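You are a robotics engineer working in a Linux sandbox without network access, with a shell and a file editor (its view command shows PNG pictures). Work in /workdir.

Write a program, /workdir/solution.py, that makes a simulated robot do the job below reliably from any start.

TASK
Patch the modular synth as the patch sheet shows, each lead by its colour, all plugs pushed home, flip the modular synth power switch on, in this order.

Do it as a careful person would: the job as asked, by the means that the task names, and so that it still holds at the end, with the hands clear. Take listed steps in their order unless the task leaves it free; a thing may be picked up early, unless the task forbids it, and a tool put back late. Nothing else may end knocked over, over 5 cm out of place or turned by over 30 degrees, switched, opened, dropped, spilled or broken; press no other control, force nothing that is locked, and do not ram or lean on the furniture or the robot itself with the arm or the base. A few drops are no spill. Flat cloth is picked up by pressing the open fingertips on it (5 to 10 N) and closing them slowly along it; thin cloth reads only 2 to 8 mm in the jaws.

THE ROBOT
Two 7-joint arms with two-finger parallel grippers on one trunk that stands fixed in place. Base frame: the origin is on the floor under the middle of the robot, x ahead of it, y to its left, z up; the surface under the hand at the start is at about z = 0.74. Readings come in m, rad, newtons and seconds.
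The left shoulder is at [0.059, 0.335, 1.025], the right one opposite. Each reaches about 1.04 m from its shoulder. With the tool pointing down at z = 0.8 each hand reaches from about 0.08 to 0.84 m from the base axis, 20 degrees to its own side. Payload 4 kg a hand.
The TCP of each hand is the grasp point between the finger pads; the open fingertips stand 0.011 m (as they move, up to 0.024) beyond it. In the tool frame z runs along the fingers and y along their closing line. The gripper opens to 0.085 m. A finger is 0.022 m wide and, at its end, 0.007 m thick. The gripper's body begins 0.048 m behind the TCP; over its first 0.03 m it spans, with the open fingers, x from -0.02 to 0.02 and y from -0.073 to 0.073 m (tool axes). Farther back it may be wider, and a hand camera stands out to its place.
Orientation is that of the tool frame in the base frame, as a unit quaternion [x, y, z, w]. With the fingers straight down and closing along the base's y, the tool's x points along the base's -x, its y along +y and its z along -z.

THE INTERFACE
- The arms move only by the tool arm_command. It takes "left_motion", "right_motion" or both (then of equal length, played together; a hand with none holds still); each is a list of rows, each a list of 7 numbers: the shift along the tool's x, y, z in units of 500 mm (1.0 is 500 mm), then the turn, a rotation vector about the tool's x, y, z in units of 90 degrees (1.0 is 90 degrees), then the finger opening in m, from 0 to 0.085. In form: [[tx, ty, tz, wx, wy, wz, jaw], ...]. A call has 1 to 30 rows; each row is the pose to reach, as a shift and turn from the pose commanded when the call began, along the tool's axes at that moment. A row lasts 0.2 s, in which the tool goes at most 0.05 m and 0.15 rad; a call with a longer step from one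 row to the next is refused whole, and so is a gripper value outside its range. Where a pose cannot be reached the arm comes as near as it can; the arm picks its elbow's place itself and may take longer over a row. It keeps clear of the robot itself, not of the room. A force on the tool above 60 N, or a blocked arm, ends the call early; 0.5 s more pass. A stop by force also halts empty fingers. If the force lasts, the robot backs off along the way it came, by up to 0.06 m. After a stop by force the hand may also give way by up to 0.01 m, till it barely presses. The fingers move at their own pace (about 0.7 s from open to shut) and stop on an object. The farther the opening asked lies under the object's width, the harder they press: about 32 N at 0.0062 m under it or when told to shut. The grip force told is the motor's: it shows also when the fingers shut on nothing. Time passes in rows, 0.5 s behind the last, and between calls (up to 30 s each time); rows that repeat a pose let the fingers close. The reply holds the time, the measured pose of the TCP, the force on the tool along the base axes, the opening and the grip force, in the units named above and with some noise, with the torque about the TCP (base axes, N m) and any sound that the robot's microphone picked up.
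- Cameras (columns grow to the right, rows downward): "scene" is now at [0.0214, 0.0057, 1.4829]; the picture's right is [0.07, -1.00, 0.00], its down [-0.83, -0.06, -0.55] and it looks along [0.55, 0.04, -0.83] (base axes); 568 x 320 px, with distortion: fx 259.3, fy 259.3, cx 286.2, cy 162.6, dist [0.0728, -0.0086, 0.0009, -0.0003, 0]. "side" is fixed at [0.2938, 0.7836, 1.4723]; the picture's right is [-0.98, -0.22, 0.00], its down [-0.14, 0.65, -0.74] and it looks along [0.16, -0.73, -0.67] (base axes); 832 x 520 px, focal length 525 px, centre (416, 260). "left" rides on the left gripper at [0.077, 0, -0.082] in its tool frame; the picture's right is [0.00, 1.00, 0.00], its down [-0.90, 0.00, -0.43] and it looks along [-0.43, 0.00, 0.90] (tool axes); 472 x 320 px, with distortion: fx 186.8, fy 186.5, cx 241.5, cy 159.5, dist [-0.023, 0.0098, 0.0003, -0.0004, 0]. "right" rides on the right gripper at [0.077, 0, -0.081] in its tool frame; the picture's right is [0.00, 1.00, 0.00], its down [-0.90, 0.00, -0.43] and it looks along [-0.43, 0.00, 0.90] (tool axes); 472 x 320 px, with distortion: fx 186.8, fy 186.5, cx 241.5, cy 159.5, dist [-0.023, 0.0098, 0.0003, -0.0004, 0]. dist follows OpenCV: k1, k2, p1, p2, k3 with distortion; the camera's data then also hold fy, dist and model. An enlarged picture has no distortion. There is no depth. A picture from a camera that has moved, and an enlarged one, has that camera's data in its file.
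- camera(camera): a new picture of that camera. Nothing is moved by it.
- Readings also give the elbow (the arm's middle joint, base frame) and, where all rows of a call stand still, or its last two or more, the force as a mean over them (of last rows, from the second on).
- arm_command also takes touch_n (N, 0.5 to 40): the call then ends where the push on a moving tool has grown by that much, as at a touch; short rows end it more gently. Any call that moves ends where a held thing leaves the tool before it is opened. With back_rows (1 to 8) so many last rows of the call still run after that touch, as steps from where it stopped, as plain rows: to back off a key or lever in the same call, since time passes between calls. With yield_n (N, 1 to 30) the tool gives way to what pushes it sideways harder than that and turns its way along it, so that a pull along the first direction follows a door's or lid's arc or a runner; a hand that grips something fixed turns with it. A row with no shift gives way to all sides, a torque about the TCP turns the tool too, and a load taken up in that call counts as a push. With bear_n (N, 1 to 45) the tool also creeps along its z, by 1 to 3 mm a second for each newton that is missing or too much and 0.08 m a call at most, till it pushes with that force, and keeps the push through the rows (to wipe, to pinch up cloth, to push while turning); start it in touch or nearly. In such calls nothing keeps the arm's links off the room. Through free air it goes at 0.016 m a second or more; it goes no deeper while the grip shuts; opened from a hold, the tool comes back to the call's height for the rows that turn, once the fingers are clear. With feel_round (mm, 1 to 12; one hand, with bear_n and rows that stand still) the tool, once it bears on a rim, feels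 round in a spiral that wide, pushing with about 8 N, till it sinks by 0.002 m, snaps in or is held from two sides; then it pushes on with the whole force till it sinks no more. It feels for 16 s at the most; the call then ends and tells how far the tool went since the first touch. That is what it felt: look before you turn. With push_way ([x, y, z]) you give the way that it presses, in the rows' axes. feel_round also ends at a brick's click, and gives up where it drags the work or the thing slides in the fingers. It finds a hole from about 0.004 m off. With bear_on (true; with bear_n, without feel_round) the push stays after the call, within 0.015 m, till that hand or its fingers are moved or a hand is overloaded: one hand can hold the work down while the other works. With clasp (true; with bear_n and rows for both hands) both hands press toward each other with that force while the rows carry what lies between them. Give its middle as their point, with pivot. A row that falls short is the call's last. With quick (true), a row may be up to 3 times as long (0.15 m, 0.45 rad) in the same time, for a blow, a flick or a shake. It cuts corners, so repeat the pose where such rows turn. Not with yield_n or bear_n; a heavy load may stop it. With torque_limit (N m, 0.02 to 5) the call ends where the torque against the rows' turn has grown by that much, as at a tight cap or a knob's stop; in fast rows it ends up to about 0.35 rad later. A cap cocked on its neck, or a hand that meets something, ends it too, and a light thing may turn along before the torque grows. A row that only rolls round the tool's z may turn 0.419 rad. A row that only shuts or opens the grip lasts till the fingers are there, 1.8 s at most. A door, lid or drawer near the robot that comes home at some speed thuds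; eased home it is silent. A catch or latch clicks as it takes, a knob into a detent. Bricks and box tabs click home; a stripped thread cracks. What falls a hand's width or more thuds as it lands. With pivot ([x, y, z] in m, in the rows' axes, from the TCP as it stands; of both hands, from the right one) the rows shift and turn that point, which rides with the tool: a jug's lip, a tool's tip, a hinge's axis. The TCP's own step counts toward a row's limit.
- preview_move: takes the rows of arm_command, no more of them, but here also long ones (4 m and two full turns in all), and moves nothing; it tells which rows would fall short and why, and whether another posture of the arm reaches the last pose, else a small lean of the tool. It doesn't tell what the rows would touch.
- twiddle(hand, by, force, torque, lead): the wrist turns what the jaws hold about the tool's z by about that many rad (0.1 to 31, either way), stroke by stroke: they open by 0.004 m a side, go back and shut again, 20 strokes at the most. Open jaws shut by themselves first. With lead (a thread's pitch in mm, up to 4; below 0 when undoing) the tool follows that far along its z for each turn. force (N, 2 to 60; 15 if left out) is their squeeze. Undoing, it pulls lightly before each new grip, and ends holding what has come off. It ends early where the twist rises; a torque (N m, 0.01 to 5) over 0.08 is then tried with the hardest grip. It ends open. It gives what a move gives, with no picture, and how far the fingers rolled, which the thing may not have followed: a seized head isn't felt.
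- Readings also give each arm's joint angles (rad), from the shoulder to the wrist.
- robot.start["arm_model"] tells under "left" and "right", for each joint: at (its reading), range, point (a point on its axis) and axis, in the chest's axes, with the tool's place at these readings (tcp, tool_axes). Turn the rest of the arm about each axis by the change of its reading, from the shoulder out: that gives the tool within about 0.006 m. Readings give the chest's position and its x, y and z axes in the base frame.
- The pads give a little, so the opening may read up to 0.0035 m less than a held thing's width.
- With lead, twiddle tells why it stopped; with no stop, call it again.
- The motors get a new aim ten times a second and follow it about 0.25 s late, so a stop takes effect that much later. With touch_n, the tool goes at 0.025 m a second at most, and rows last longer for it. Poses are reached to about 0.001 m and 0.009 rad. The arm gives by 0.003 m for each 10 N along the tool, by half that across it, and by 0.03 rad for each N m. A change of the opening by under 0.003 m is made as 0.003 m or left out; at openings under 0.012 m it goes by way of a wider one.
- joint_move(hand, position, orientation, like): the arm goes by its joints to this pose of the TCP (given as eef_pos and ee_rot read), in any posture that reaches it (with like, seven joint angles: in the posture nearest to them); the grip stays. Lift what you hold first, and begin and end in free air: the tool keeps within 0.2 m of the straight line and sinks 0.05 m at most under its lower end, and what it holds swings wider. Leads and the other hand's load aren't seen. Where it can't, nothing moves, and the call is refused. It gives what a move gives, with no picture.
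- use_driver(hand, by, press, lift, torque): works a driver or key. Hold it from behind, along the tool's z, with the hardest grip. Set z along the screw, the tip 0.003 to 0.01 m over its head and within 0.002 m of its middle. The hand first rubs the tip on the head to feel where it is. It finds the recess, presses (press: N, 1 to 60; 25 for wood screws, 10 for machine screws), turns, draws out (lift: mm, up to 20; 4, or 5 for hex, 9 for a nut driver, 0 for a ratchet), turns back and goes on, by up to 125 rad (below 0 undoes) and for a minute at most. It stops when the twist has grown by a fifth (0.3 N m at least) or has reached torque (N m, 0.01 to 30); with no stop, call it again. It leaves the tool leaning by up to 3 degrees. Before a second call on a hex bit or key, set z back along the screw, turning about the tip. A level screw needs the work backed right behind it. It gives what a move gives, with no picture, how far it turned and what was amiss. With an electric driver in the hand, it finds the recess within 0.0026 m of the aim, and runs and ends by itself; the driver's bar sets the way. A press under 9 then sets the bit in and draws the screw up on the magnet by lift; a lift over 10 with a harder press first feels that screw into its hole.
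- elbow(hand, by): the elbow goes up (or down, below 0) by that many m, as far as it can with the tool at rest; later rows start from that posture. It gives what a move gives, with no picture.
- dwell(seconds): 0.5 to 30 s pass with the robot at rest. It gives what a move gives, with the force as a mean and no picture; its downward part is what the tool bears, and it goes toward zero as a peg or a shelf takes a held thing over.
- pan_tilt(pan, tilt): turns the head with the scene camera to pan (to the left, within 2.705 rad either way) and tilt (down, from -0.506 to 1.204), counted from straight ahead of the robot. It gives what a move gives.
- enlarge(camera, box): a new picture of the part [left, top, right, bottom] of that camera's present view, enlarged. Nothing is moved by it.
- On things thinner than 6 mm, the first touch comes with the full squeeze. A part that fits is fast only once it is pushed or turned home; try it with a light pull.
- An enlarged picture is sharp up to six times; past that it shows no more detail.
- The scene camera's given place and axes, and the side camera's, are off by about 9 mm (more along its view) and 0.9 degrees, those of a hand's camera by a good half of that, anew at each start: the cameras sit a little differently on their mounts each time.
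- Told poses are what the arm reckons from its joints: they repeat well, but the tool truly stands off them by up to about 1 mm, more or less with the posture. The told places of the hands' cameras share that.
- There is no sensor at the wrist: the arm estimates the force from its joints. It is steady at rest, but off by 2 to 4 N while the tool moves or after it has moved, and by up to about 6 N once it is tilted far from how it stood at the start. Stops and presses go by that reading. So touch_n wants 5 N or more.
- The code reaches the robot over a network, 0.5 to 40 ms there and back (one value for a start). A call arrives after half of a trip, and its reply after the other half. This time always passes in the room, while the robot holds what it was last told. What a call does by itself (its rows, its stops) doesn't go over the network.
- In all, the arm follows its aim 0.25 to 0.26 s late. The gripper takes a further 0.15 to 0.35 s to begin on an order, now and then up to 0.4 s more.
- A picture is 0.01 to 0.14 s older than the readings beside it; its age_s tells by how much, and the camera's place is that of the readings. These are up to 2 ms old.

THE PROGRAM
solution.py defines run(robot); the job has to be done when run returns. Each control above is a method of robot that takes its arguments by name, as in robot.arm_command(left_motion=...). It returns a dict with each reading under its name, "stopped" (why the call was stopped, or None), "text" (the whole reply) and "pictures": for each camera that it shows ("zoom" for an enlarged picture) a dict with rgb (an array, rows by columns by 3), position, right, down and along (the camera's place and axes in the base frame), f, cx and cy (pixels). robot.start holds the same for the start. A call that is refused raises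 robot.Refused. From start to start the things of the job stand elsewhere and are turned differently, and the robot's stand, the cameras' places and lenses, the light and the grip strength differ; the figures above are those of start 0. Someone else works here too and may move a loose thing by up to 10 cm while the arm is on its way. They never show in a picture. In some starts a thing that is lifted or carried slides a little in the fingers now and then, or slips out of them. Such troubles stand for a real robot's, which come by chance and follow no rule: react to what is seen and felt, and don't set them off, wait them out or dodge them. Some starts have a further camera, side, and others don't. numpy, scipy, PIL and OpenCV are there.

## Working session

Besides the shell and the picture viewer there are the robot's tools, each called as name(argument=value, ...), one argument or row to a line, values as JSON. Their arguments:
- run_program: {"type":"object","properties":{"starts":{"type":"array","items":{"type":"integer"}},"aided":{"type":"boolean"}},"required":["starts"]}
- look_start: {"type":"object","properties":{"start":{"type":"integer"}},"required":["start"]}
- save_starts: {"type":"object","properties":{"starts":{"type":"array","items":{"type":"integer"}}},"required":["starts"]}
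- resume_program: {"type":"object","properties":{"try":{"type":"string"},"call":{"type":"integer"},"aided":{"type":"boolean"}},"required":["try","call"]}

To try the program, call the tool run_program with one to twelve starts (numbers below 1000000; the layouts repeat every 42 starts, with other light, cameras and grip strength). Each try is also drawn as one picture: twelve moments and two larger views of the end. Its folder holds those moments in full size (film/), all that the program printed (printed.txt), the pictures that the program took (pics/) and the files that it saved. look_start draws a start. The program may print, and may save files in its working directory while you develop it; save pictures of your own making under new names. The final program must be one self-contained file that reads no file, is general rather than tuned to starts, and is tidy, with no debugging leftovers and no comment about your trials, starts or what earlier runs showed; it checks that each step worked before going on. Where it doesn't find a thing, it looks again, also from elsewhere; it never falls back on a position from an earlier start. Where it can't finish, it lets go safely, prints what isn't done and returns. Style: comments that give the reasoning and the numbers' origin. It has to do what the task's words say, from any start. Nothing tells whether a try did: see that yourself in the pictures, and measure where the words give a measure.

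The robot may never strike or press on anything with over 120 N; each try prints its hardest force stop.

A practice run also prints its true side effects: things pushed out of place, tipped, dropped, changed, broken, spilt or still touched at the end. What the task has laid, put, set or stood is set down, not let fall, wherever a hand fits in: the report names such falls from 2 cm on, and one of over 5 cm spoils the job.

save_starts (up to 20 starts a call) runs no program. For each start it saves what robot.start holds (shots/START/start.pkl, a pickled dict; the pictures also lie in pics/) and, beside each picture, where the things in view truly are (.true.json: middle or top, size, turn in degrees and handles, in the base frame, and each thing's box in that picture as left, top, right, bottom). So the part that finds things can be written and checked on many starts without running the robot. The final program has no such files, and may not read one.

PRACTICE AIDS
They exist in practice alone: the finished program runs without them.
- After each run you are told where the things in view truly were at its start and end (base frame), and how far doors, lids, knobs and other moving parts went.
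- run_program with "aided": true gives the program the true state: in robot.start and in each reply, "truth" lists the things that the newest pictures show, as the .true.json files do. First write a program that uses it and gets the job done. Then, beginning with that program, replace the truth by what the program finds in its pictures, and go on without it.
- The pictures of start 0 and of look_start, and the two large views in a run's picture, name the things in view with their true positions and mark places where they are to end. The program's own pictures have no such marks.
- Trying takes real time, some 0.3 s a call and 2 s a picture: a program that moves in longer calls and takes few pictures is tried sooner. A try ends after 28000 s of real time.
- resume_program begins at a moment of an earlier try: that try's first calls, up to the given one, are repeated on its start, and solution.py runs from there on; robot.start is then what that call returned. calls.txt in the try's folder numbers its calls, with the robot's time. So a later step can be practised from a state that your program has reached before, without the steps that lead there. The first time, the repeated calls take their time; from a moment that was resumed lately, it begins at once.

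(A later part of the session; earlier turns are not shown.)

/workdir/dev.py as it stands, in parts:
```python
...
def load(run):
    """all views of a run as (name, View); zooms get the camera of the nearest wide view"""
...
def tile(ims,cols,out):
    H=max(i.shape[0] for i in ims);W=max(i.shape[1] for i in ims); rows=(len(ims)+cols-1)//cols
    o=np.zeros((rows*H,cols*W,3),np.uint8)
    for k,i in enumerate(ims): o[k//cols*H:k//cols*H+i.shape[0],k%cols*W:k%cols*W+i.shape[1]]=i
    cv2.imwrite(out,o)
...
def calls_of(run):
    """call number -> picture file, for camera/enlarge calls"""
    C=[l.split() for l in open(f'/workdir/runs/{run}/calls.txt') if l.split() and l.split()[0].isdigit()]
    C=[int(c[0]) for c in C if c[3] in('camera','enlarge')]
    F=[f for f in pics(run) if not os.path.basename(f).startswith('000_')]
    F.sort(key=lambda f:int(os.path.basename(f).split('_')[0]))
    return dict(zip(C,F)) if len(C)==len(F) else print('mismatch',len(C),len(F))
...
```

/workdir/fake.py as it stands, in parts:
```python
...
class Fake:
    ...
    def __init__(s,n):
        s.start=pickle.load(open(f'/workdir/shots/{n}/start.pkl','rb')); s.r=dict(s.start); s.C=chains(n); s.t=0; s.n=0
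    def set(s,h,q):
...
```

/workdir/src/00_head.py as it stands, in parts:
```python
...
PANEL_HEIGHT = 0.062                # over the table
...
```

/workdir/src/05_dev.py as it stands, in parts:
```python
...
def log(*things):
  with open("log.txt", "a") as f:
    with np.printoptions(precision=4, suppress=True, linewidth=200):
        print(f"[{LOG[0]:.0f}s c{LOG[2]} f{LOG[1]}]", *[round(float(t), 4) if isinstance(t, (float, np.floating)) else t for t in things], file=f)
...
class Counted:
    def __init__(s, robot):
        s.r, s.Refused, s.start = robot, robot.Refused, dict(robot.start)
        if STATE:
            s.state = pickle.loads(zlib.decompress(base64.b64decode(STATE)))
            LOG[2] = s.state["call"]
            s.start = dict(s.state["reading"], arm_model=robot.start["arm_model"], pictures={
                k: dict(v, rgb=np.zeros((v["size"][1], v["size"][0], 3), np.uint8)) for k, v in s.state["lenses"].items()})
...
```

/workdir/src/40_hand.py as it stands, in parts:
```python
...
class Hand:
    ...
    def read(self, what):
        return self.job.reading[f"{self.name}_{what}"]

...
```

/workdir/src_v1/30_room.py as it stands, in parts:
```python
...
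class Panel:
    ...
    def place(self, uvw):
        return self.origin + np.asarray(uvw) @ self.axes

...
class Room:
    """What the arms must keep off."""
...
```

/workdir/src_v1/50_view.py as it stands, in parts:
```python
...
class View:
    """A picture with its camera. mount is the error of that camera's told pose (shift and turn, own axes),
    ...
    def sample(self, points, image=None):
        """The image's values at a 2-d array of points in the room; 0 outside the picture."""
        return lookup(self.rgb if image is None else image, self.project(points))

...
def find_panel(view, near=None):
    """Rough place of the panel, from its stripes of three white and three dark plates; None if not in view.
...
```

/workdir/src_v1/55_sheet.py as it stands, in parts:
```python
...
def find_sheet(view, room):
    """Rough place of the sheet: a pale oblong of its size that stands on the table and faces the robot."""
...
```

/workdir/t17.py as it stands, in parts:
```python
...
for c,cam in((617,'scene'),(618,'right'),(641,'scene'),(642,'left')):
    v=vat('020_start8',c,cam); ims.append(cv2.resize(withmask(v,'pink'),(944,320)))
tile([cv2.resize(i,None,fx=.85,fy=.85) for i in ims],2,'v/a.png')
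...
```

View /workdir/v/a.png

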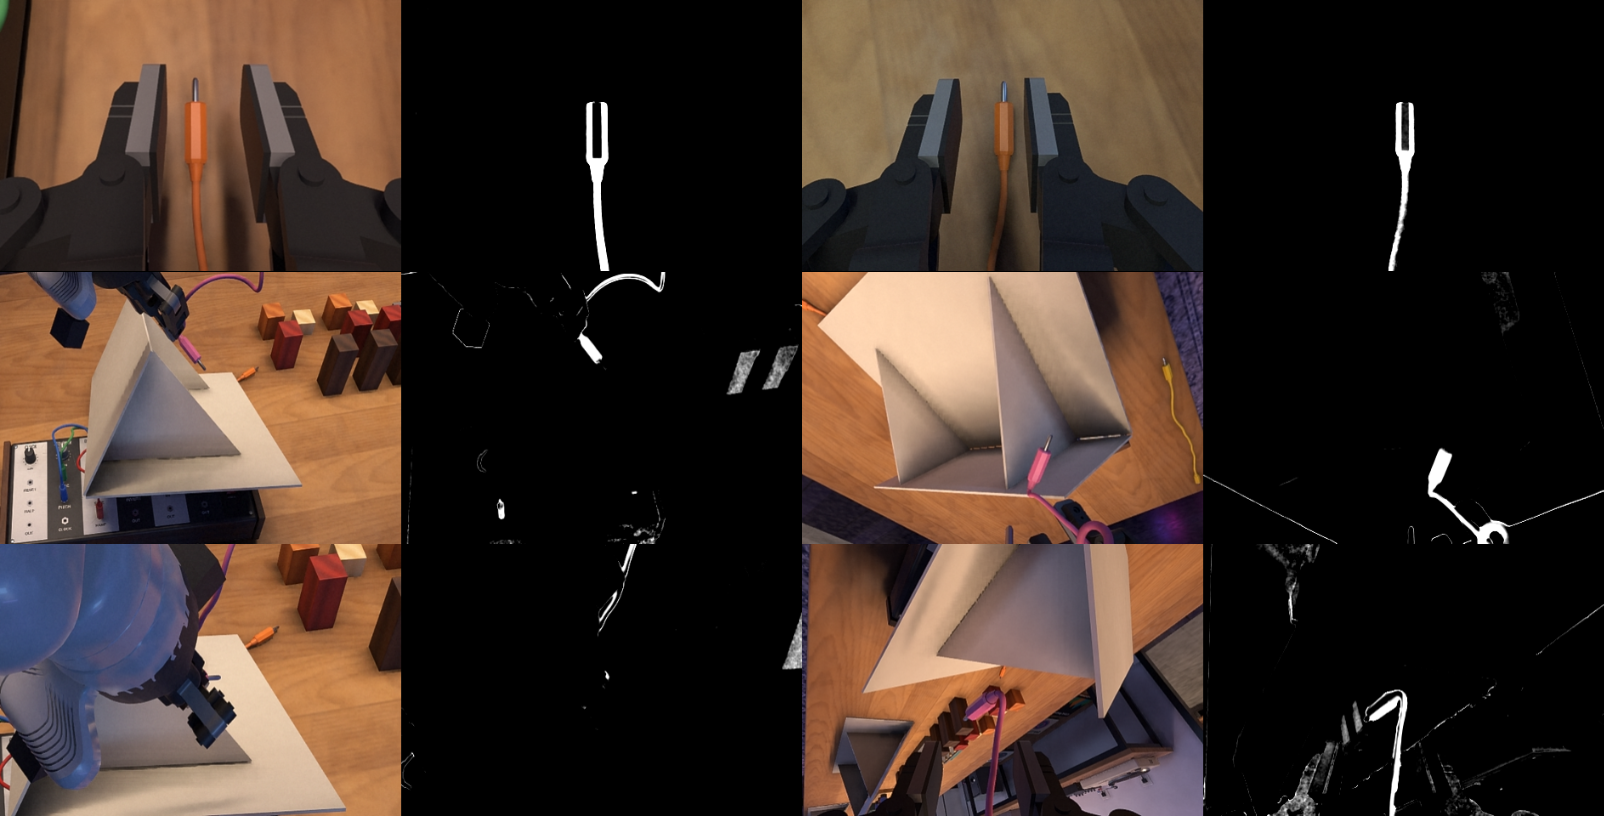

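```bash
cd /workdir && grep -n -A14 "===== pink" runs/020_start8/printed.txt | cut -c1-220; python - <<'E'
from dev import *
C=calls_of('020_start8'); K=[k for k in C if 460<k<530]; print(K)
ims=[]
for k in [465,467,469,471,476,478]+[k for k in K if k>480][:10]:
    if k in C:
        im=cv2.resize(cv2.imread(C[k]),(400,240)); cv2.putText(im,str(k),(5,20),0,.7,(0,255,255),2); ims.append(im)
tile(ims,4,'v/a.png')
E
```

```text
210:[537s c465 f57] ===== pink
211-[537s c466 f57] synth [ 0.0002 -0.0001 -0.0002] 0.8333
212-[537s c472 f57] loose [(np.float64(1.2), array([0.7848, 0.3001, 0.7449])), (np.float64(0.99), array([ 0.6868, -0.0513,  0.7449]))]
213-[537s c472 f57] pick right 7.088 Plug(foot=array([ 0.6868, -0.0513,  0.7449]), axis=array([-0.1923, -0.9813,  0.0001])) [1. 0. 0.] 5
214-[555s c479 f57] lying [(np.float64(1.198334730664889), array([-0.002 ,  0.0024,  0.    ]), array([-0.2509, -0.968 , -0.0003]))]
215-[556s c481 f57] lying [(np.float64(1.1807454541325568), array([0.0001, 0.0005, 0.    ]), array([-0.2514, -0.9679, -0.0014]))]
216-[558s c483 f57] touch [-0.0003  0.0001 -0.0003] True [-0.8 -0.6  3.7]
217-[561s c485 f57] gap 0.0111 28.9
218-[574s c493 f57] in_hand right 0.5853 [19.7699  0.1382 19.1053] 94.6389 0.0179 [34, 9] ['right'] 2.0922 0.0111
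219-[574s c496 f58] in_air 0.7285 [ 0.5765 -0.1296  0.9995] [ 0.023   0.3141 -0.9491] [17, 0, 36] ['right', 'left'] 0.7244
220-[574s c496 f59] dangles [0.0824 0.0251 0.0592]
221-[574s c496 f59] catch left 2.807 [ 0.2001 -0.9798  0.    ]
222-[582s c500 f59] in_air 1.1252 [ 0.5801 -0.1335  0.9921] [ 0.0875  0.1031 -0.9908] [40, 40] ['left'] 0.85
223-[584s c503 f60] in_air 1.1278 [ 0.5801 -0.1335  0.9921] [ 0.0875  0.1038 -0.9907] [40, 40] ['left'] 0.8515
224-[588s c506 f61] gap 0.0111 28.7
[466, 467, 468, 469, 470, 471, 472, 479, 481, 492, 493, 494, 495, 496, 499, 500, 502, 503, 507, 508, 509, 510, 521, 522, 523, 524, 525, 528, 529]
```

View /workdir/v/a.png

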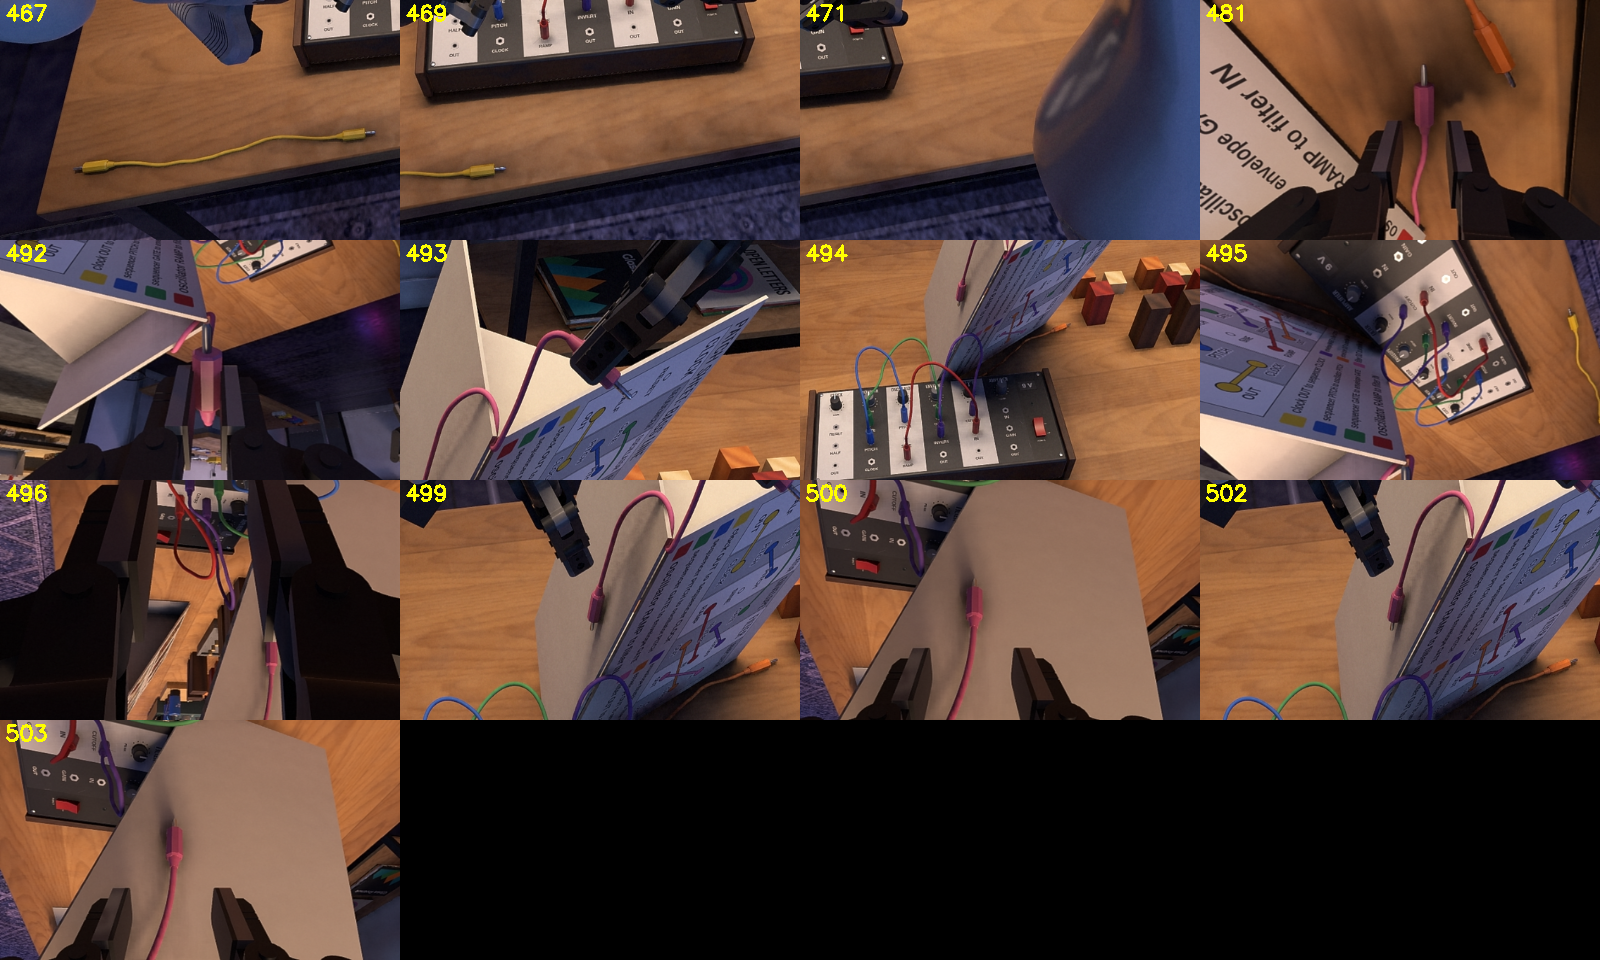

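```bash
cd /workdir
cat > t18.py <<'E'
from dev import *
ims=[]
for n in range(42):
    st=pickle.load(open(f'shots/{n}/start.pkl','rb')); v=View(st['pictures']['scene'],'scene',np.zeros(6))
    r=Room(); r.panel=P=find_panel(v); r.sheet=find_sheet(v,r)
    if 'side' in st['pictures']: v=View(st['pictures']['side'],'side',np.zeros(6))
    u,w=np.meshgrid(np.arange(-.5,.5,.0026),np.arange(.42,.05,-.0026))
    im=v.sample(P.place(np.stack([u,w,0*u-PANEL_HEIGHT],-1)))[...,::-1].copy()
    im=np.clip(im*(140/np.median(im.max(2))),0,255).astype(np.uint8)
    cv2.putText(im,str(n),(3,16),0,.55,(0,255,255),2); ims.append(im)
tile(ims[:24],4,'v/a.png'); tile(ims[24:],4,'v/b.png')
E
python t18.py
```

```text
(no output)
```

View /workdir/v/a.png

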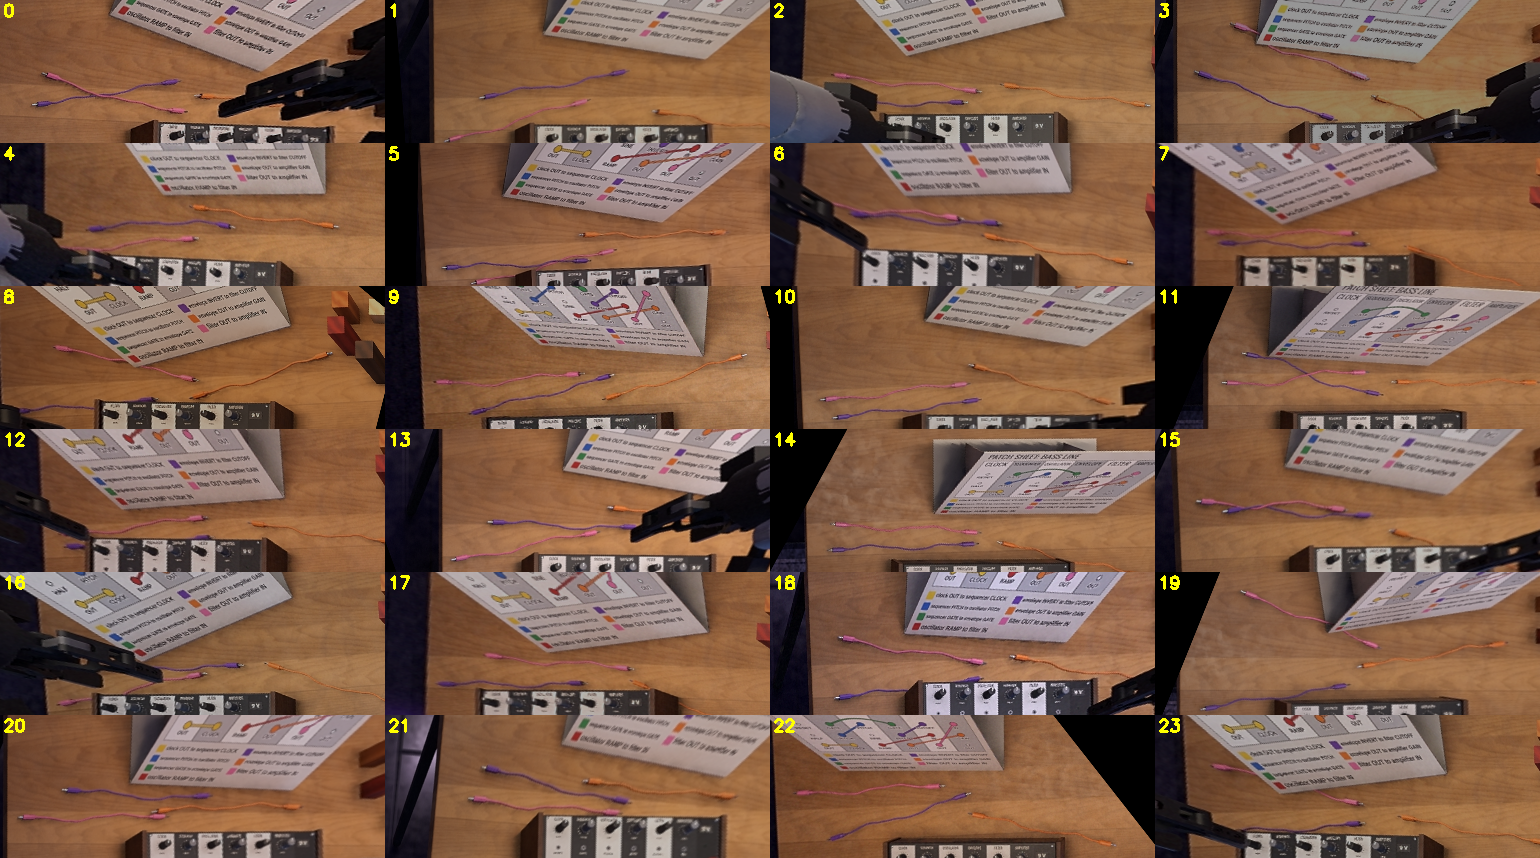

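View /workdir/v/b.png

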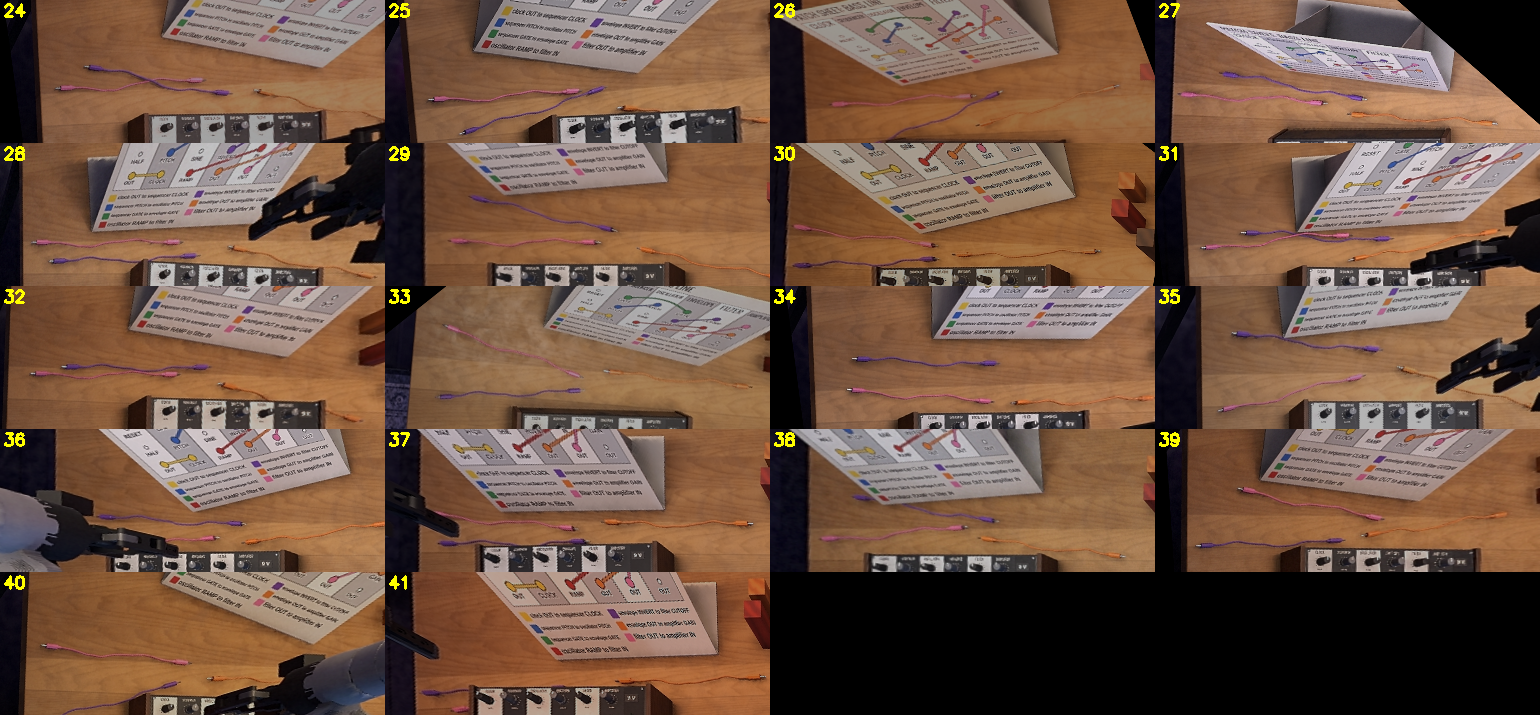

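```bash
cd /workdir
grep -n -B3 -A3 "TROUBLE the right arm" runs/020_start0/printed.txt | cut -c1-330; awk '/===== pink/{f=1} /===== orange/{f=0} f' runs/020_start0/printed.txt | awk '/second/{f=1} f' | cut -c1-200;  awk '/===== purple/{f=1} /===== red/{f=0} f' runs/020_start14/printed.txt | awk '/bring/{f=1} f' | grep -v -E "registered|push" | cut -c1-200
```

```text
90-[282s c231 f27] in_hand right 0.6974 [14.8069  1.122  35.1894] 47.6939 0.0094 [10, 35] [] 1.5857 0.0115
91-[282s c231 f28] height [-1.9325  0.3747 -0.8993] [-0.1217  0.002  -0.9926]
92-[285s c233 f28] second left [ 0.5148 -0.8573  0.    ] [ 0.042 -0.105  0.09 ]
93:[292s c237 f28] TROUBLE the right arm was stopped (stopped (left hand): the held thing left the tool; the commanded pose is now the measured one)
94-[310s c249 f28] gap 0.0115 31.8
95-[314s c250 f28] HEARD : pop
96-[326s c257 f28] in_hand right 0.6835 [ 8.8275  1.1387 42.9088] 37.6213 -0.0068 [30, 7] ['right'] 3.2463 0.0112
[757s c649 f85] second left [ 0.8745 -0.4851  0.    ] [ 0.216 -0.135  0.09 ]
[764s c654 f85] registered left [ 0.1247 -0.1471  0.023   0.2674  1.6355  0.4552] 0.7966
[764s c656 f85] registered right [-2.0326  0.5344 -0.2105  0.0796 -1.3919  0.1479] 0.4792
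[764s c657 f85] in_hand left 0.9247 [ 6.7326  0.4215 41.0218] 39.1914 0.0089 [28, 24] ['left'] 0.5498 0.0112
[764s c657 f86] align [-2.628  -0.3848 14.481 ] [ 0.0077 -0.0248 -0.9997]
[766s c660 f86] in_hand left 0.906 [ 7.1256 -0.1063 39.3132] 40.5987 0.0037 [26, 28] ['left', 'right'] 0.3223 0.0112
[766s c660 f87] align [-2.2013  0.1095  6.558 ] [-0.0194  0.0064 -0.9998]
[768s c664 f87] in_hand left 0.878 [ 7.6708  0.0726 39.0144] 42.3202 0.0054 [32, 27] ['right'] 0.4231 0.0112
[768s c664 f88] height [ 0.1247 -0.0027  9.8024] [-0.0257  0.0177 -0.9995]
[771s c665 f88] push 11.8024 [-5.4  1.6  7.3] 0
[772s c666 f88] push 8.9024 [-3.8  1.5  7.9] 0
[774s c667 f88] push 8.3024 [-4.3  1.7  9.7] 0
[775s c668 f88] push 7.9024 [-4.6  2.4 14.9] 0
[777s c669 f88] push 7.2024 [-5.3  2.4 17.8] 0
[778s c670 f88] push 6.7024 [-6.2  4.4 20.8] 0
[780s c671 f88] push 4.8024 [-6.9  4.8 22.9] 0
[782s c672 f88] push 3.3024 [-5.1  5.1 25.2] 0
[783s c673 f88] push 1.6024 [-4.7  6.3 26.4] 0
[785s c674 f88] push -0.4976 [-6.7  7.9 29.5] 0
[785s c677 f88] in_hand left 0.8279 [ 5.6187  0.3741 32.4141] 45.5033 0.0142 [34, 22] [] 0.9922 0.0112
[785s c677 f89] height [ 0.8435 -0.3061  3.4899] [-0.0371  0.0358 -0.9987]
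[794s c683 f89] shoulder 0.0025
[381s c325 f39] bring right 0.0 [0.5098 0.8603 0.    ] [ 0.016 -0.135  0.09 ]
[381s c329 f39] in_hand right 0.6524 [10.4167  0.1753 34.6243] 39.984 -0.0055 [20, 32] ['left', 'right'] 0.3119 0.0111
[381s c329 f40] align [-0.0117 -1.1756 13.2321] [ 0.008  -0.0029 -1.    ]
[384s c333 f40] in_hand right 0.5779 [10.6467  0.2112 34.2745] 40.3565 -0.0059 [17, 29] ['left', 'right'] 0.3146 0.0111
[384s c333 f41] height [-0.2417  0.3353 12.754 ] [ 0.0024 -0.007  -1.    ]
[387s c334 f41] felt stopped in row 5 (right hand): it sank and bears again, or is held from two sides; the commanded pose is now the measured one
[387s c336 f41] in_hand right 0.5501 [11.1456  1.3713 34.7964] 39.7633 0.0541 [18, 19] ['right'] 0.6064 0.0111
[387s c336 f42] height [-1.8891 -0.165   4.4823] [-0.0428  0.0358 -0.9984]
[395s c341 f42] HEARD : snap
[396s c344 f42] in_hand right 0.5034 [ 5.3129 -0.1731 38.5028] 31.6458 -0.0106 [7, 15] [] 1.446 0.0111
[396s c344 f43] height [-1.5869  0.3788 -1.1311] [-0.0332  0.0456 -0.9984]
[400s c346 f43] second left [ 0.4901 -0.8717  0.    ] [ 0.158 -0.135  0.09 ]
[409s c354 f43] in_hand left 0.7675 [10.6767  1.053  40.5736] 41.2176 -0.02 [24, 13] ['left', 'right'] 0.5721 0.0111
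[409s c354 f44] align [ 1.9857 -0.8297  8.1533] [ 0.021   0.0048 -0.9998]
[411s c358 f44] in_hand left 0.6995 [ 8.2257  0.9121 37.8472] 41.5577 -0.0129 [30, 15] ['left', 'right'] 0.4306 0.0111
[411s c358 f45] height [ 0.452  -0.357  12.2108] [ 0.0009  0.0106 -0.9999]
[416s c359 f45] felt stopped in row 5 (left hand): it sank and bears again, or is held from two sides; the commanded pose is now the measured one
[416s c361 f45] in_hand left 0.6373 [ 8.9447  2.2241 38.5623] 41.1327 -0.0145 [17, 10] [] 5.9063 0.0111
[416s c361 f46] height [0.9784 0.2957 3.6448] [ 0.0274 -0.0247 -0.9993]
[426s c367 f46] HEARD : snap
[426s c370 f46] in_hand left 0.6408 [ 7.7517  1.9657 37.1961] 42.3943 -0.0114 [20, 12] [] 1.9266 0.0111
[426s c370 f47] height [ 2.0205 -1.513  -1.9682] [ 0.0347 -0.0223 -0.9992]
```

```bash
cd /workdir && cat > t19.py <<'E'
import re,sys,numpy as np
for run in sys.argv[1:]:
    import os
    f=f'runs/{run}/log.txt'; L=open(f if os.path.exists(f) else f'runs/{run}/printed.txt').read().split('\n'); P=[]
    for l in L:
        w=l.split()
        if len(w)<4: continue
        n=[float(x) for x in re.findall(r'-?\d+\.?\d*(?:e-?\d+)?',l.split(']',1)[-1])]
        if w[3]=='bring': a=np.array(n[1:3]); h=w[4][0]
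        if w[3]=='second': a=np.array(n[0:2]); h=w[4][0]
        if w[3]=='push': P.append(n[:4])
        if w[3]=='height':
            if P:
                P=np.array(P); fa=P[:,1:3]@a; fs=P[:,1:3]@[-a[1],a[0]]
                print(h,'%4.0f'%np.degrees(np.arctan2(a[1],a[0])),'off',np.round(pre[:2]@a,1),'tilt',round(np.degrees(pre[3:5]@a)),'|',' '.join('%.0f:%.0f,%.0f,%.0f'%(P[i,0]-P[0,0],fa[i],fs[i],P[i,3]) for i in range(len(P))))
            P=[]; pre=np.array(n)
    print()
E
python t19.py 020_start0 020_start8 020_start14
```

```text
l  -59 off 0.2 tilt 0 | 0:-0,-3,6 -2:-4,-3,9 -3:-4,-3,11 -6:-5,-2,10 -8:-6,-1,14
r   61 off 0.1 tilt -1 | 0:1,1,1 -2:-1,1,5 -4:-2,0,10 -7:-1,1,8
r    1 off -0.7 tilt 0 | 0:-1,-3,5 -1:-2,-3,7 -2:-4,-4,10 -5:-3,-4,10 -7:-4,-4,12
r   16 off -0.2 tilt 0 | 0:-3,-2,4 -1:-4,-3,7 -2:-5,-3,10 -5:-6,-3,9
l  -59 off 0.6 tilt 0 | 0:-1,-5,6 -2:1,-5,7 -3:-0,-4,11 -6:-1,-4,11 -8:-3,-5,11
l  -29 off -0.2 tilt -1 | 0:-5,-0,6 -0:-6,1,10 -0:-7,1,14 -1:-5,0,18 -3:-6,2,18 -6:-7,2,18
r   61 off -0.0 tilt -1 | 0:-1,1,1 -2:-2,2,3 -3:-3,2,6 -5:-2,3,8 -8:-3,3,9
l  -44 off 0.3 tilt 0 | 0:-5,-3,8 -3:-4,-3,8 -4:-4,-2,12 -5:-7,-2,17 -5:-7,-1,20 -10:-6,-1,17
r   61 off 0.6 tilt 1 | 0:-1,-1,3 -2:-2,-0,3 -4:-2,0,4 -6:-3,1,8 -7:-4,2,13 -11:-3,3,10
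l  -29 off 0.1 tilt -2 | 0:-5,-1,7 -3:-4,-1,8 -4:-5,-1,10 -4:-5,-0,15 -5:-6,-0,18 -5:-8,1,21 -7:-8,1,23 -8:-7,2,25 -10:-7,3,26 -12:-10,4,30

l  -63 off -0.0 tilt 0 | 0:-2,0,5 -1:-2,-1,8 -3:-3,-1,10 -5:-4,0,12 -7:-5,0,13
r   57 off 0.3 tilt 0 | 0:-1,1,7 -2:-2,0,9 -3:-3,0,12 -4:-4,1,16 -7:-3,0,15
r   -3 off -0.1 tilt -1 | 0:-3,-5,10 -3:-3,-5,11 -4:-3,-6,14 -5:-4,-6,17 -5:-5,-6,20 -6:-5,-7,24 -10:-6,-6,22
l  -63 off -0.0 tilt 0 | 0:0,1,6 -3:-3,1,8 -4:-2,1,12 -5:-4,1,17 -9:-4,0,14
r   57 off 0.2 tilt 0 | 0:-4,1,8 -3:-4,1,8 -3:-5,2,12 -4:-6,3,17 -5:-6,3,21 -9:-7,3,20
l  -33 off -0.0 tilt 0 | 0:-1,2,4 -1:-3,3,7 -2:-4,3,10 -3:-5,2,14 -4:-4,3,17 -4:-5,3,21 -9:-4,1,19
r   57 off 0.3 tilt 0 | 0:-3,1,4 -1:-3,1,7 -2:-4,3,11 -6:-4,2,10
l  -48 off 0.3 tilt -1 | 0:1,0,5 -1:0,0,6 -2:-2,-0,10 -5:-2,-1,10

l  -61 off 0.5 tilt 0 | 0:-0,0,3 -2:-1,-0,6 -2:-2,-1,11 -4:-3,-1,15 -7:-4,-1,14
r   59 off -0.4 tilt 1 | 0:-2,0,6 0:-3,1,10 -0:-5,1,15 -1:-6,0,19 -2:-7,-0,22 -6:-5,0,22
r   14 off -0.7 tilt 0 | 0:-0,-1,3 -1:-1,-0,6 -2:-2,-1,9 -3:-3,-2,12 -6:-2,-1,12
l  -61 off 0.4 tilt 0 | 0:-1,1,3 -1:-1,1,7 -3:-1,1,11 -5:-2,0,14 -7:-3,0,15
r   59 off -1.1 tilt 1 | 0:-2,0,6 -0:-4,0,12 -1:-5,1,15 -2:-5,1,19 -6:-4,0,17
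l  -61 off 0.2 tilt 2 | 0:-0,1,7 -0:-1,1,13 -1:-2,1,17 -2:-1,0,21 -3:-2,2,26 -8:-1,3,21
r   59 off -0.6 tilt -2 | 0:-2,0,7 -3:-3,0,8 -3:-3,1,11 -4:-2,0,16 -5:-3,-0,20 -6:-4,-1,24 -11:-1,1,19
l  -61 off -0.1 tilt -1 | 0:1,-1,4 -2:0,-1,7 -3:1,-2,11 -6:-0,-1,10
l  -31 off -0.1 tilt -1 | 0:-0,2,8 -3:-1,1,10 -4:-2,2,13 -4:-3,3,17 -5:-4,2,22 -6:-3,2,26 -7:-4,3,28 -9:-5,3,32 -16:-2,2,23
```

```bash
cd /workdir && wc -l src/* && cat build.sh resume.sh
```

```text
   50 src/00_head.py
   55 src/05_dev.py
   57 src/10_math.py
   79 src/20_kin.py
  161 src/30_room.py
  197 src/40_hand.py
  184 src/50_view.py
   75 src/55_sheet.py
  161 src/60_plug.py
   57 src/70_eyes.py
   96 src/72_survey.py
   65 src/75_grips.py
  114 src/78_sight.py
  369 src/80_lead.py
  127 src/90_job.py
 1847 total
#!/bin/sh
# build.sh [extra files]: concatenates src/ (and extras) into solution.py
cd /workdir && cat src/[0-9]*.py "$@" > solution.py && python -m py_compile solution.py
#!/bin/sh
# resume.sh RUN CALL [extra.py]: builds solution.py with the state saved at that call
cd /workdir; f=$(ls runs/$1/state$(printf %04d $2)_*.pkl | tail -1); shift; shift
./build.sh "$@"; python -c "import zlib,base64;print('STATE = '+repr(base64.b64encode(zlib.compress(open('$f','rb').read()))))" >> solution.py; echo $f
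```

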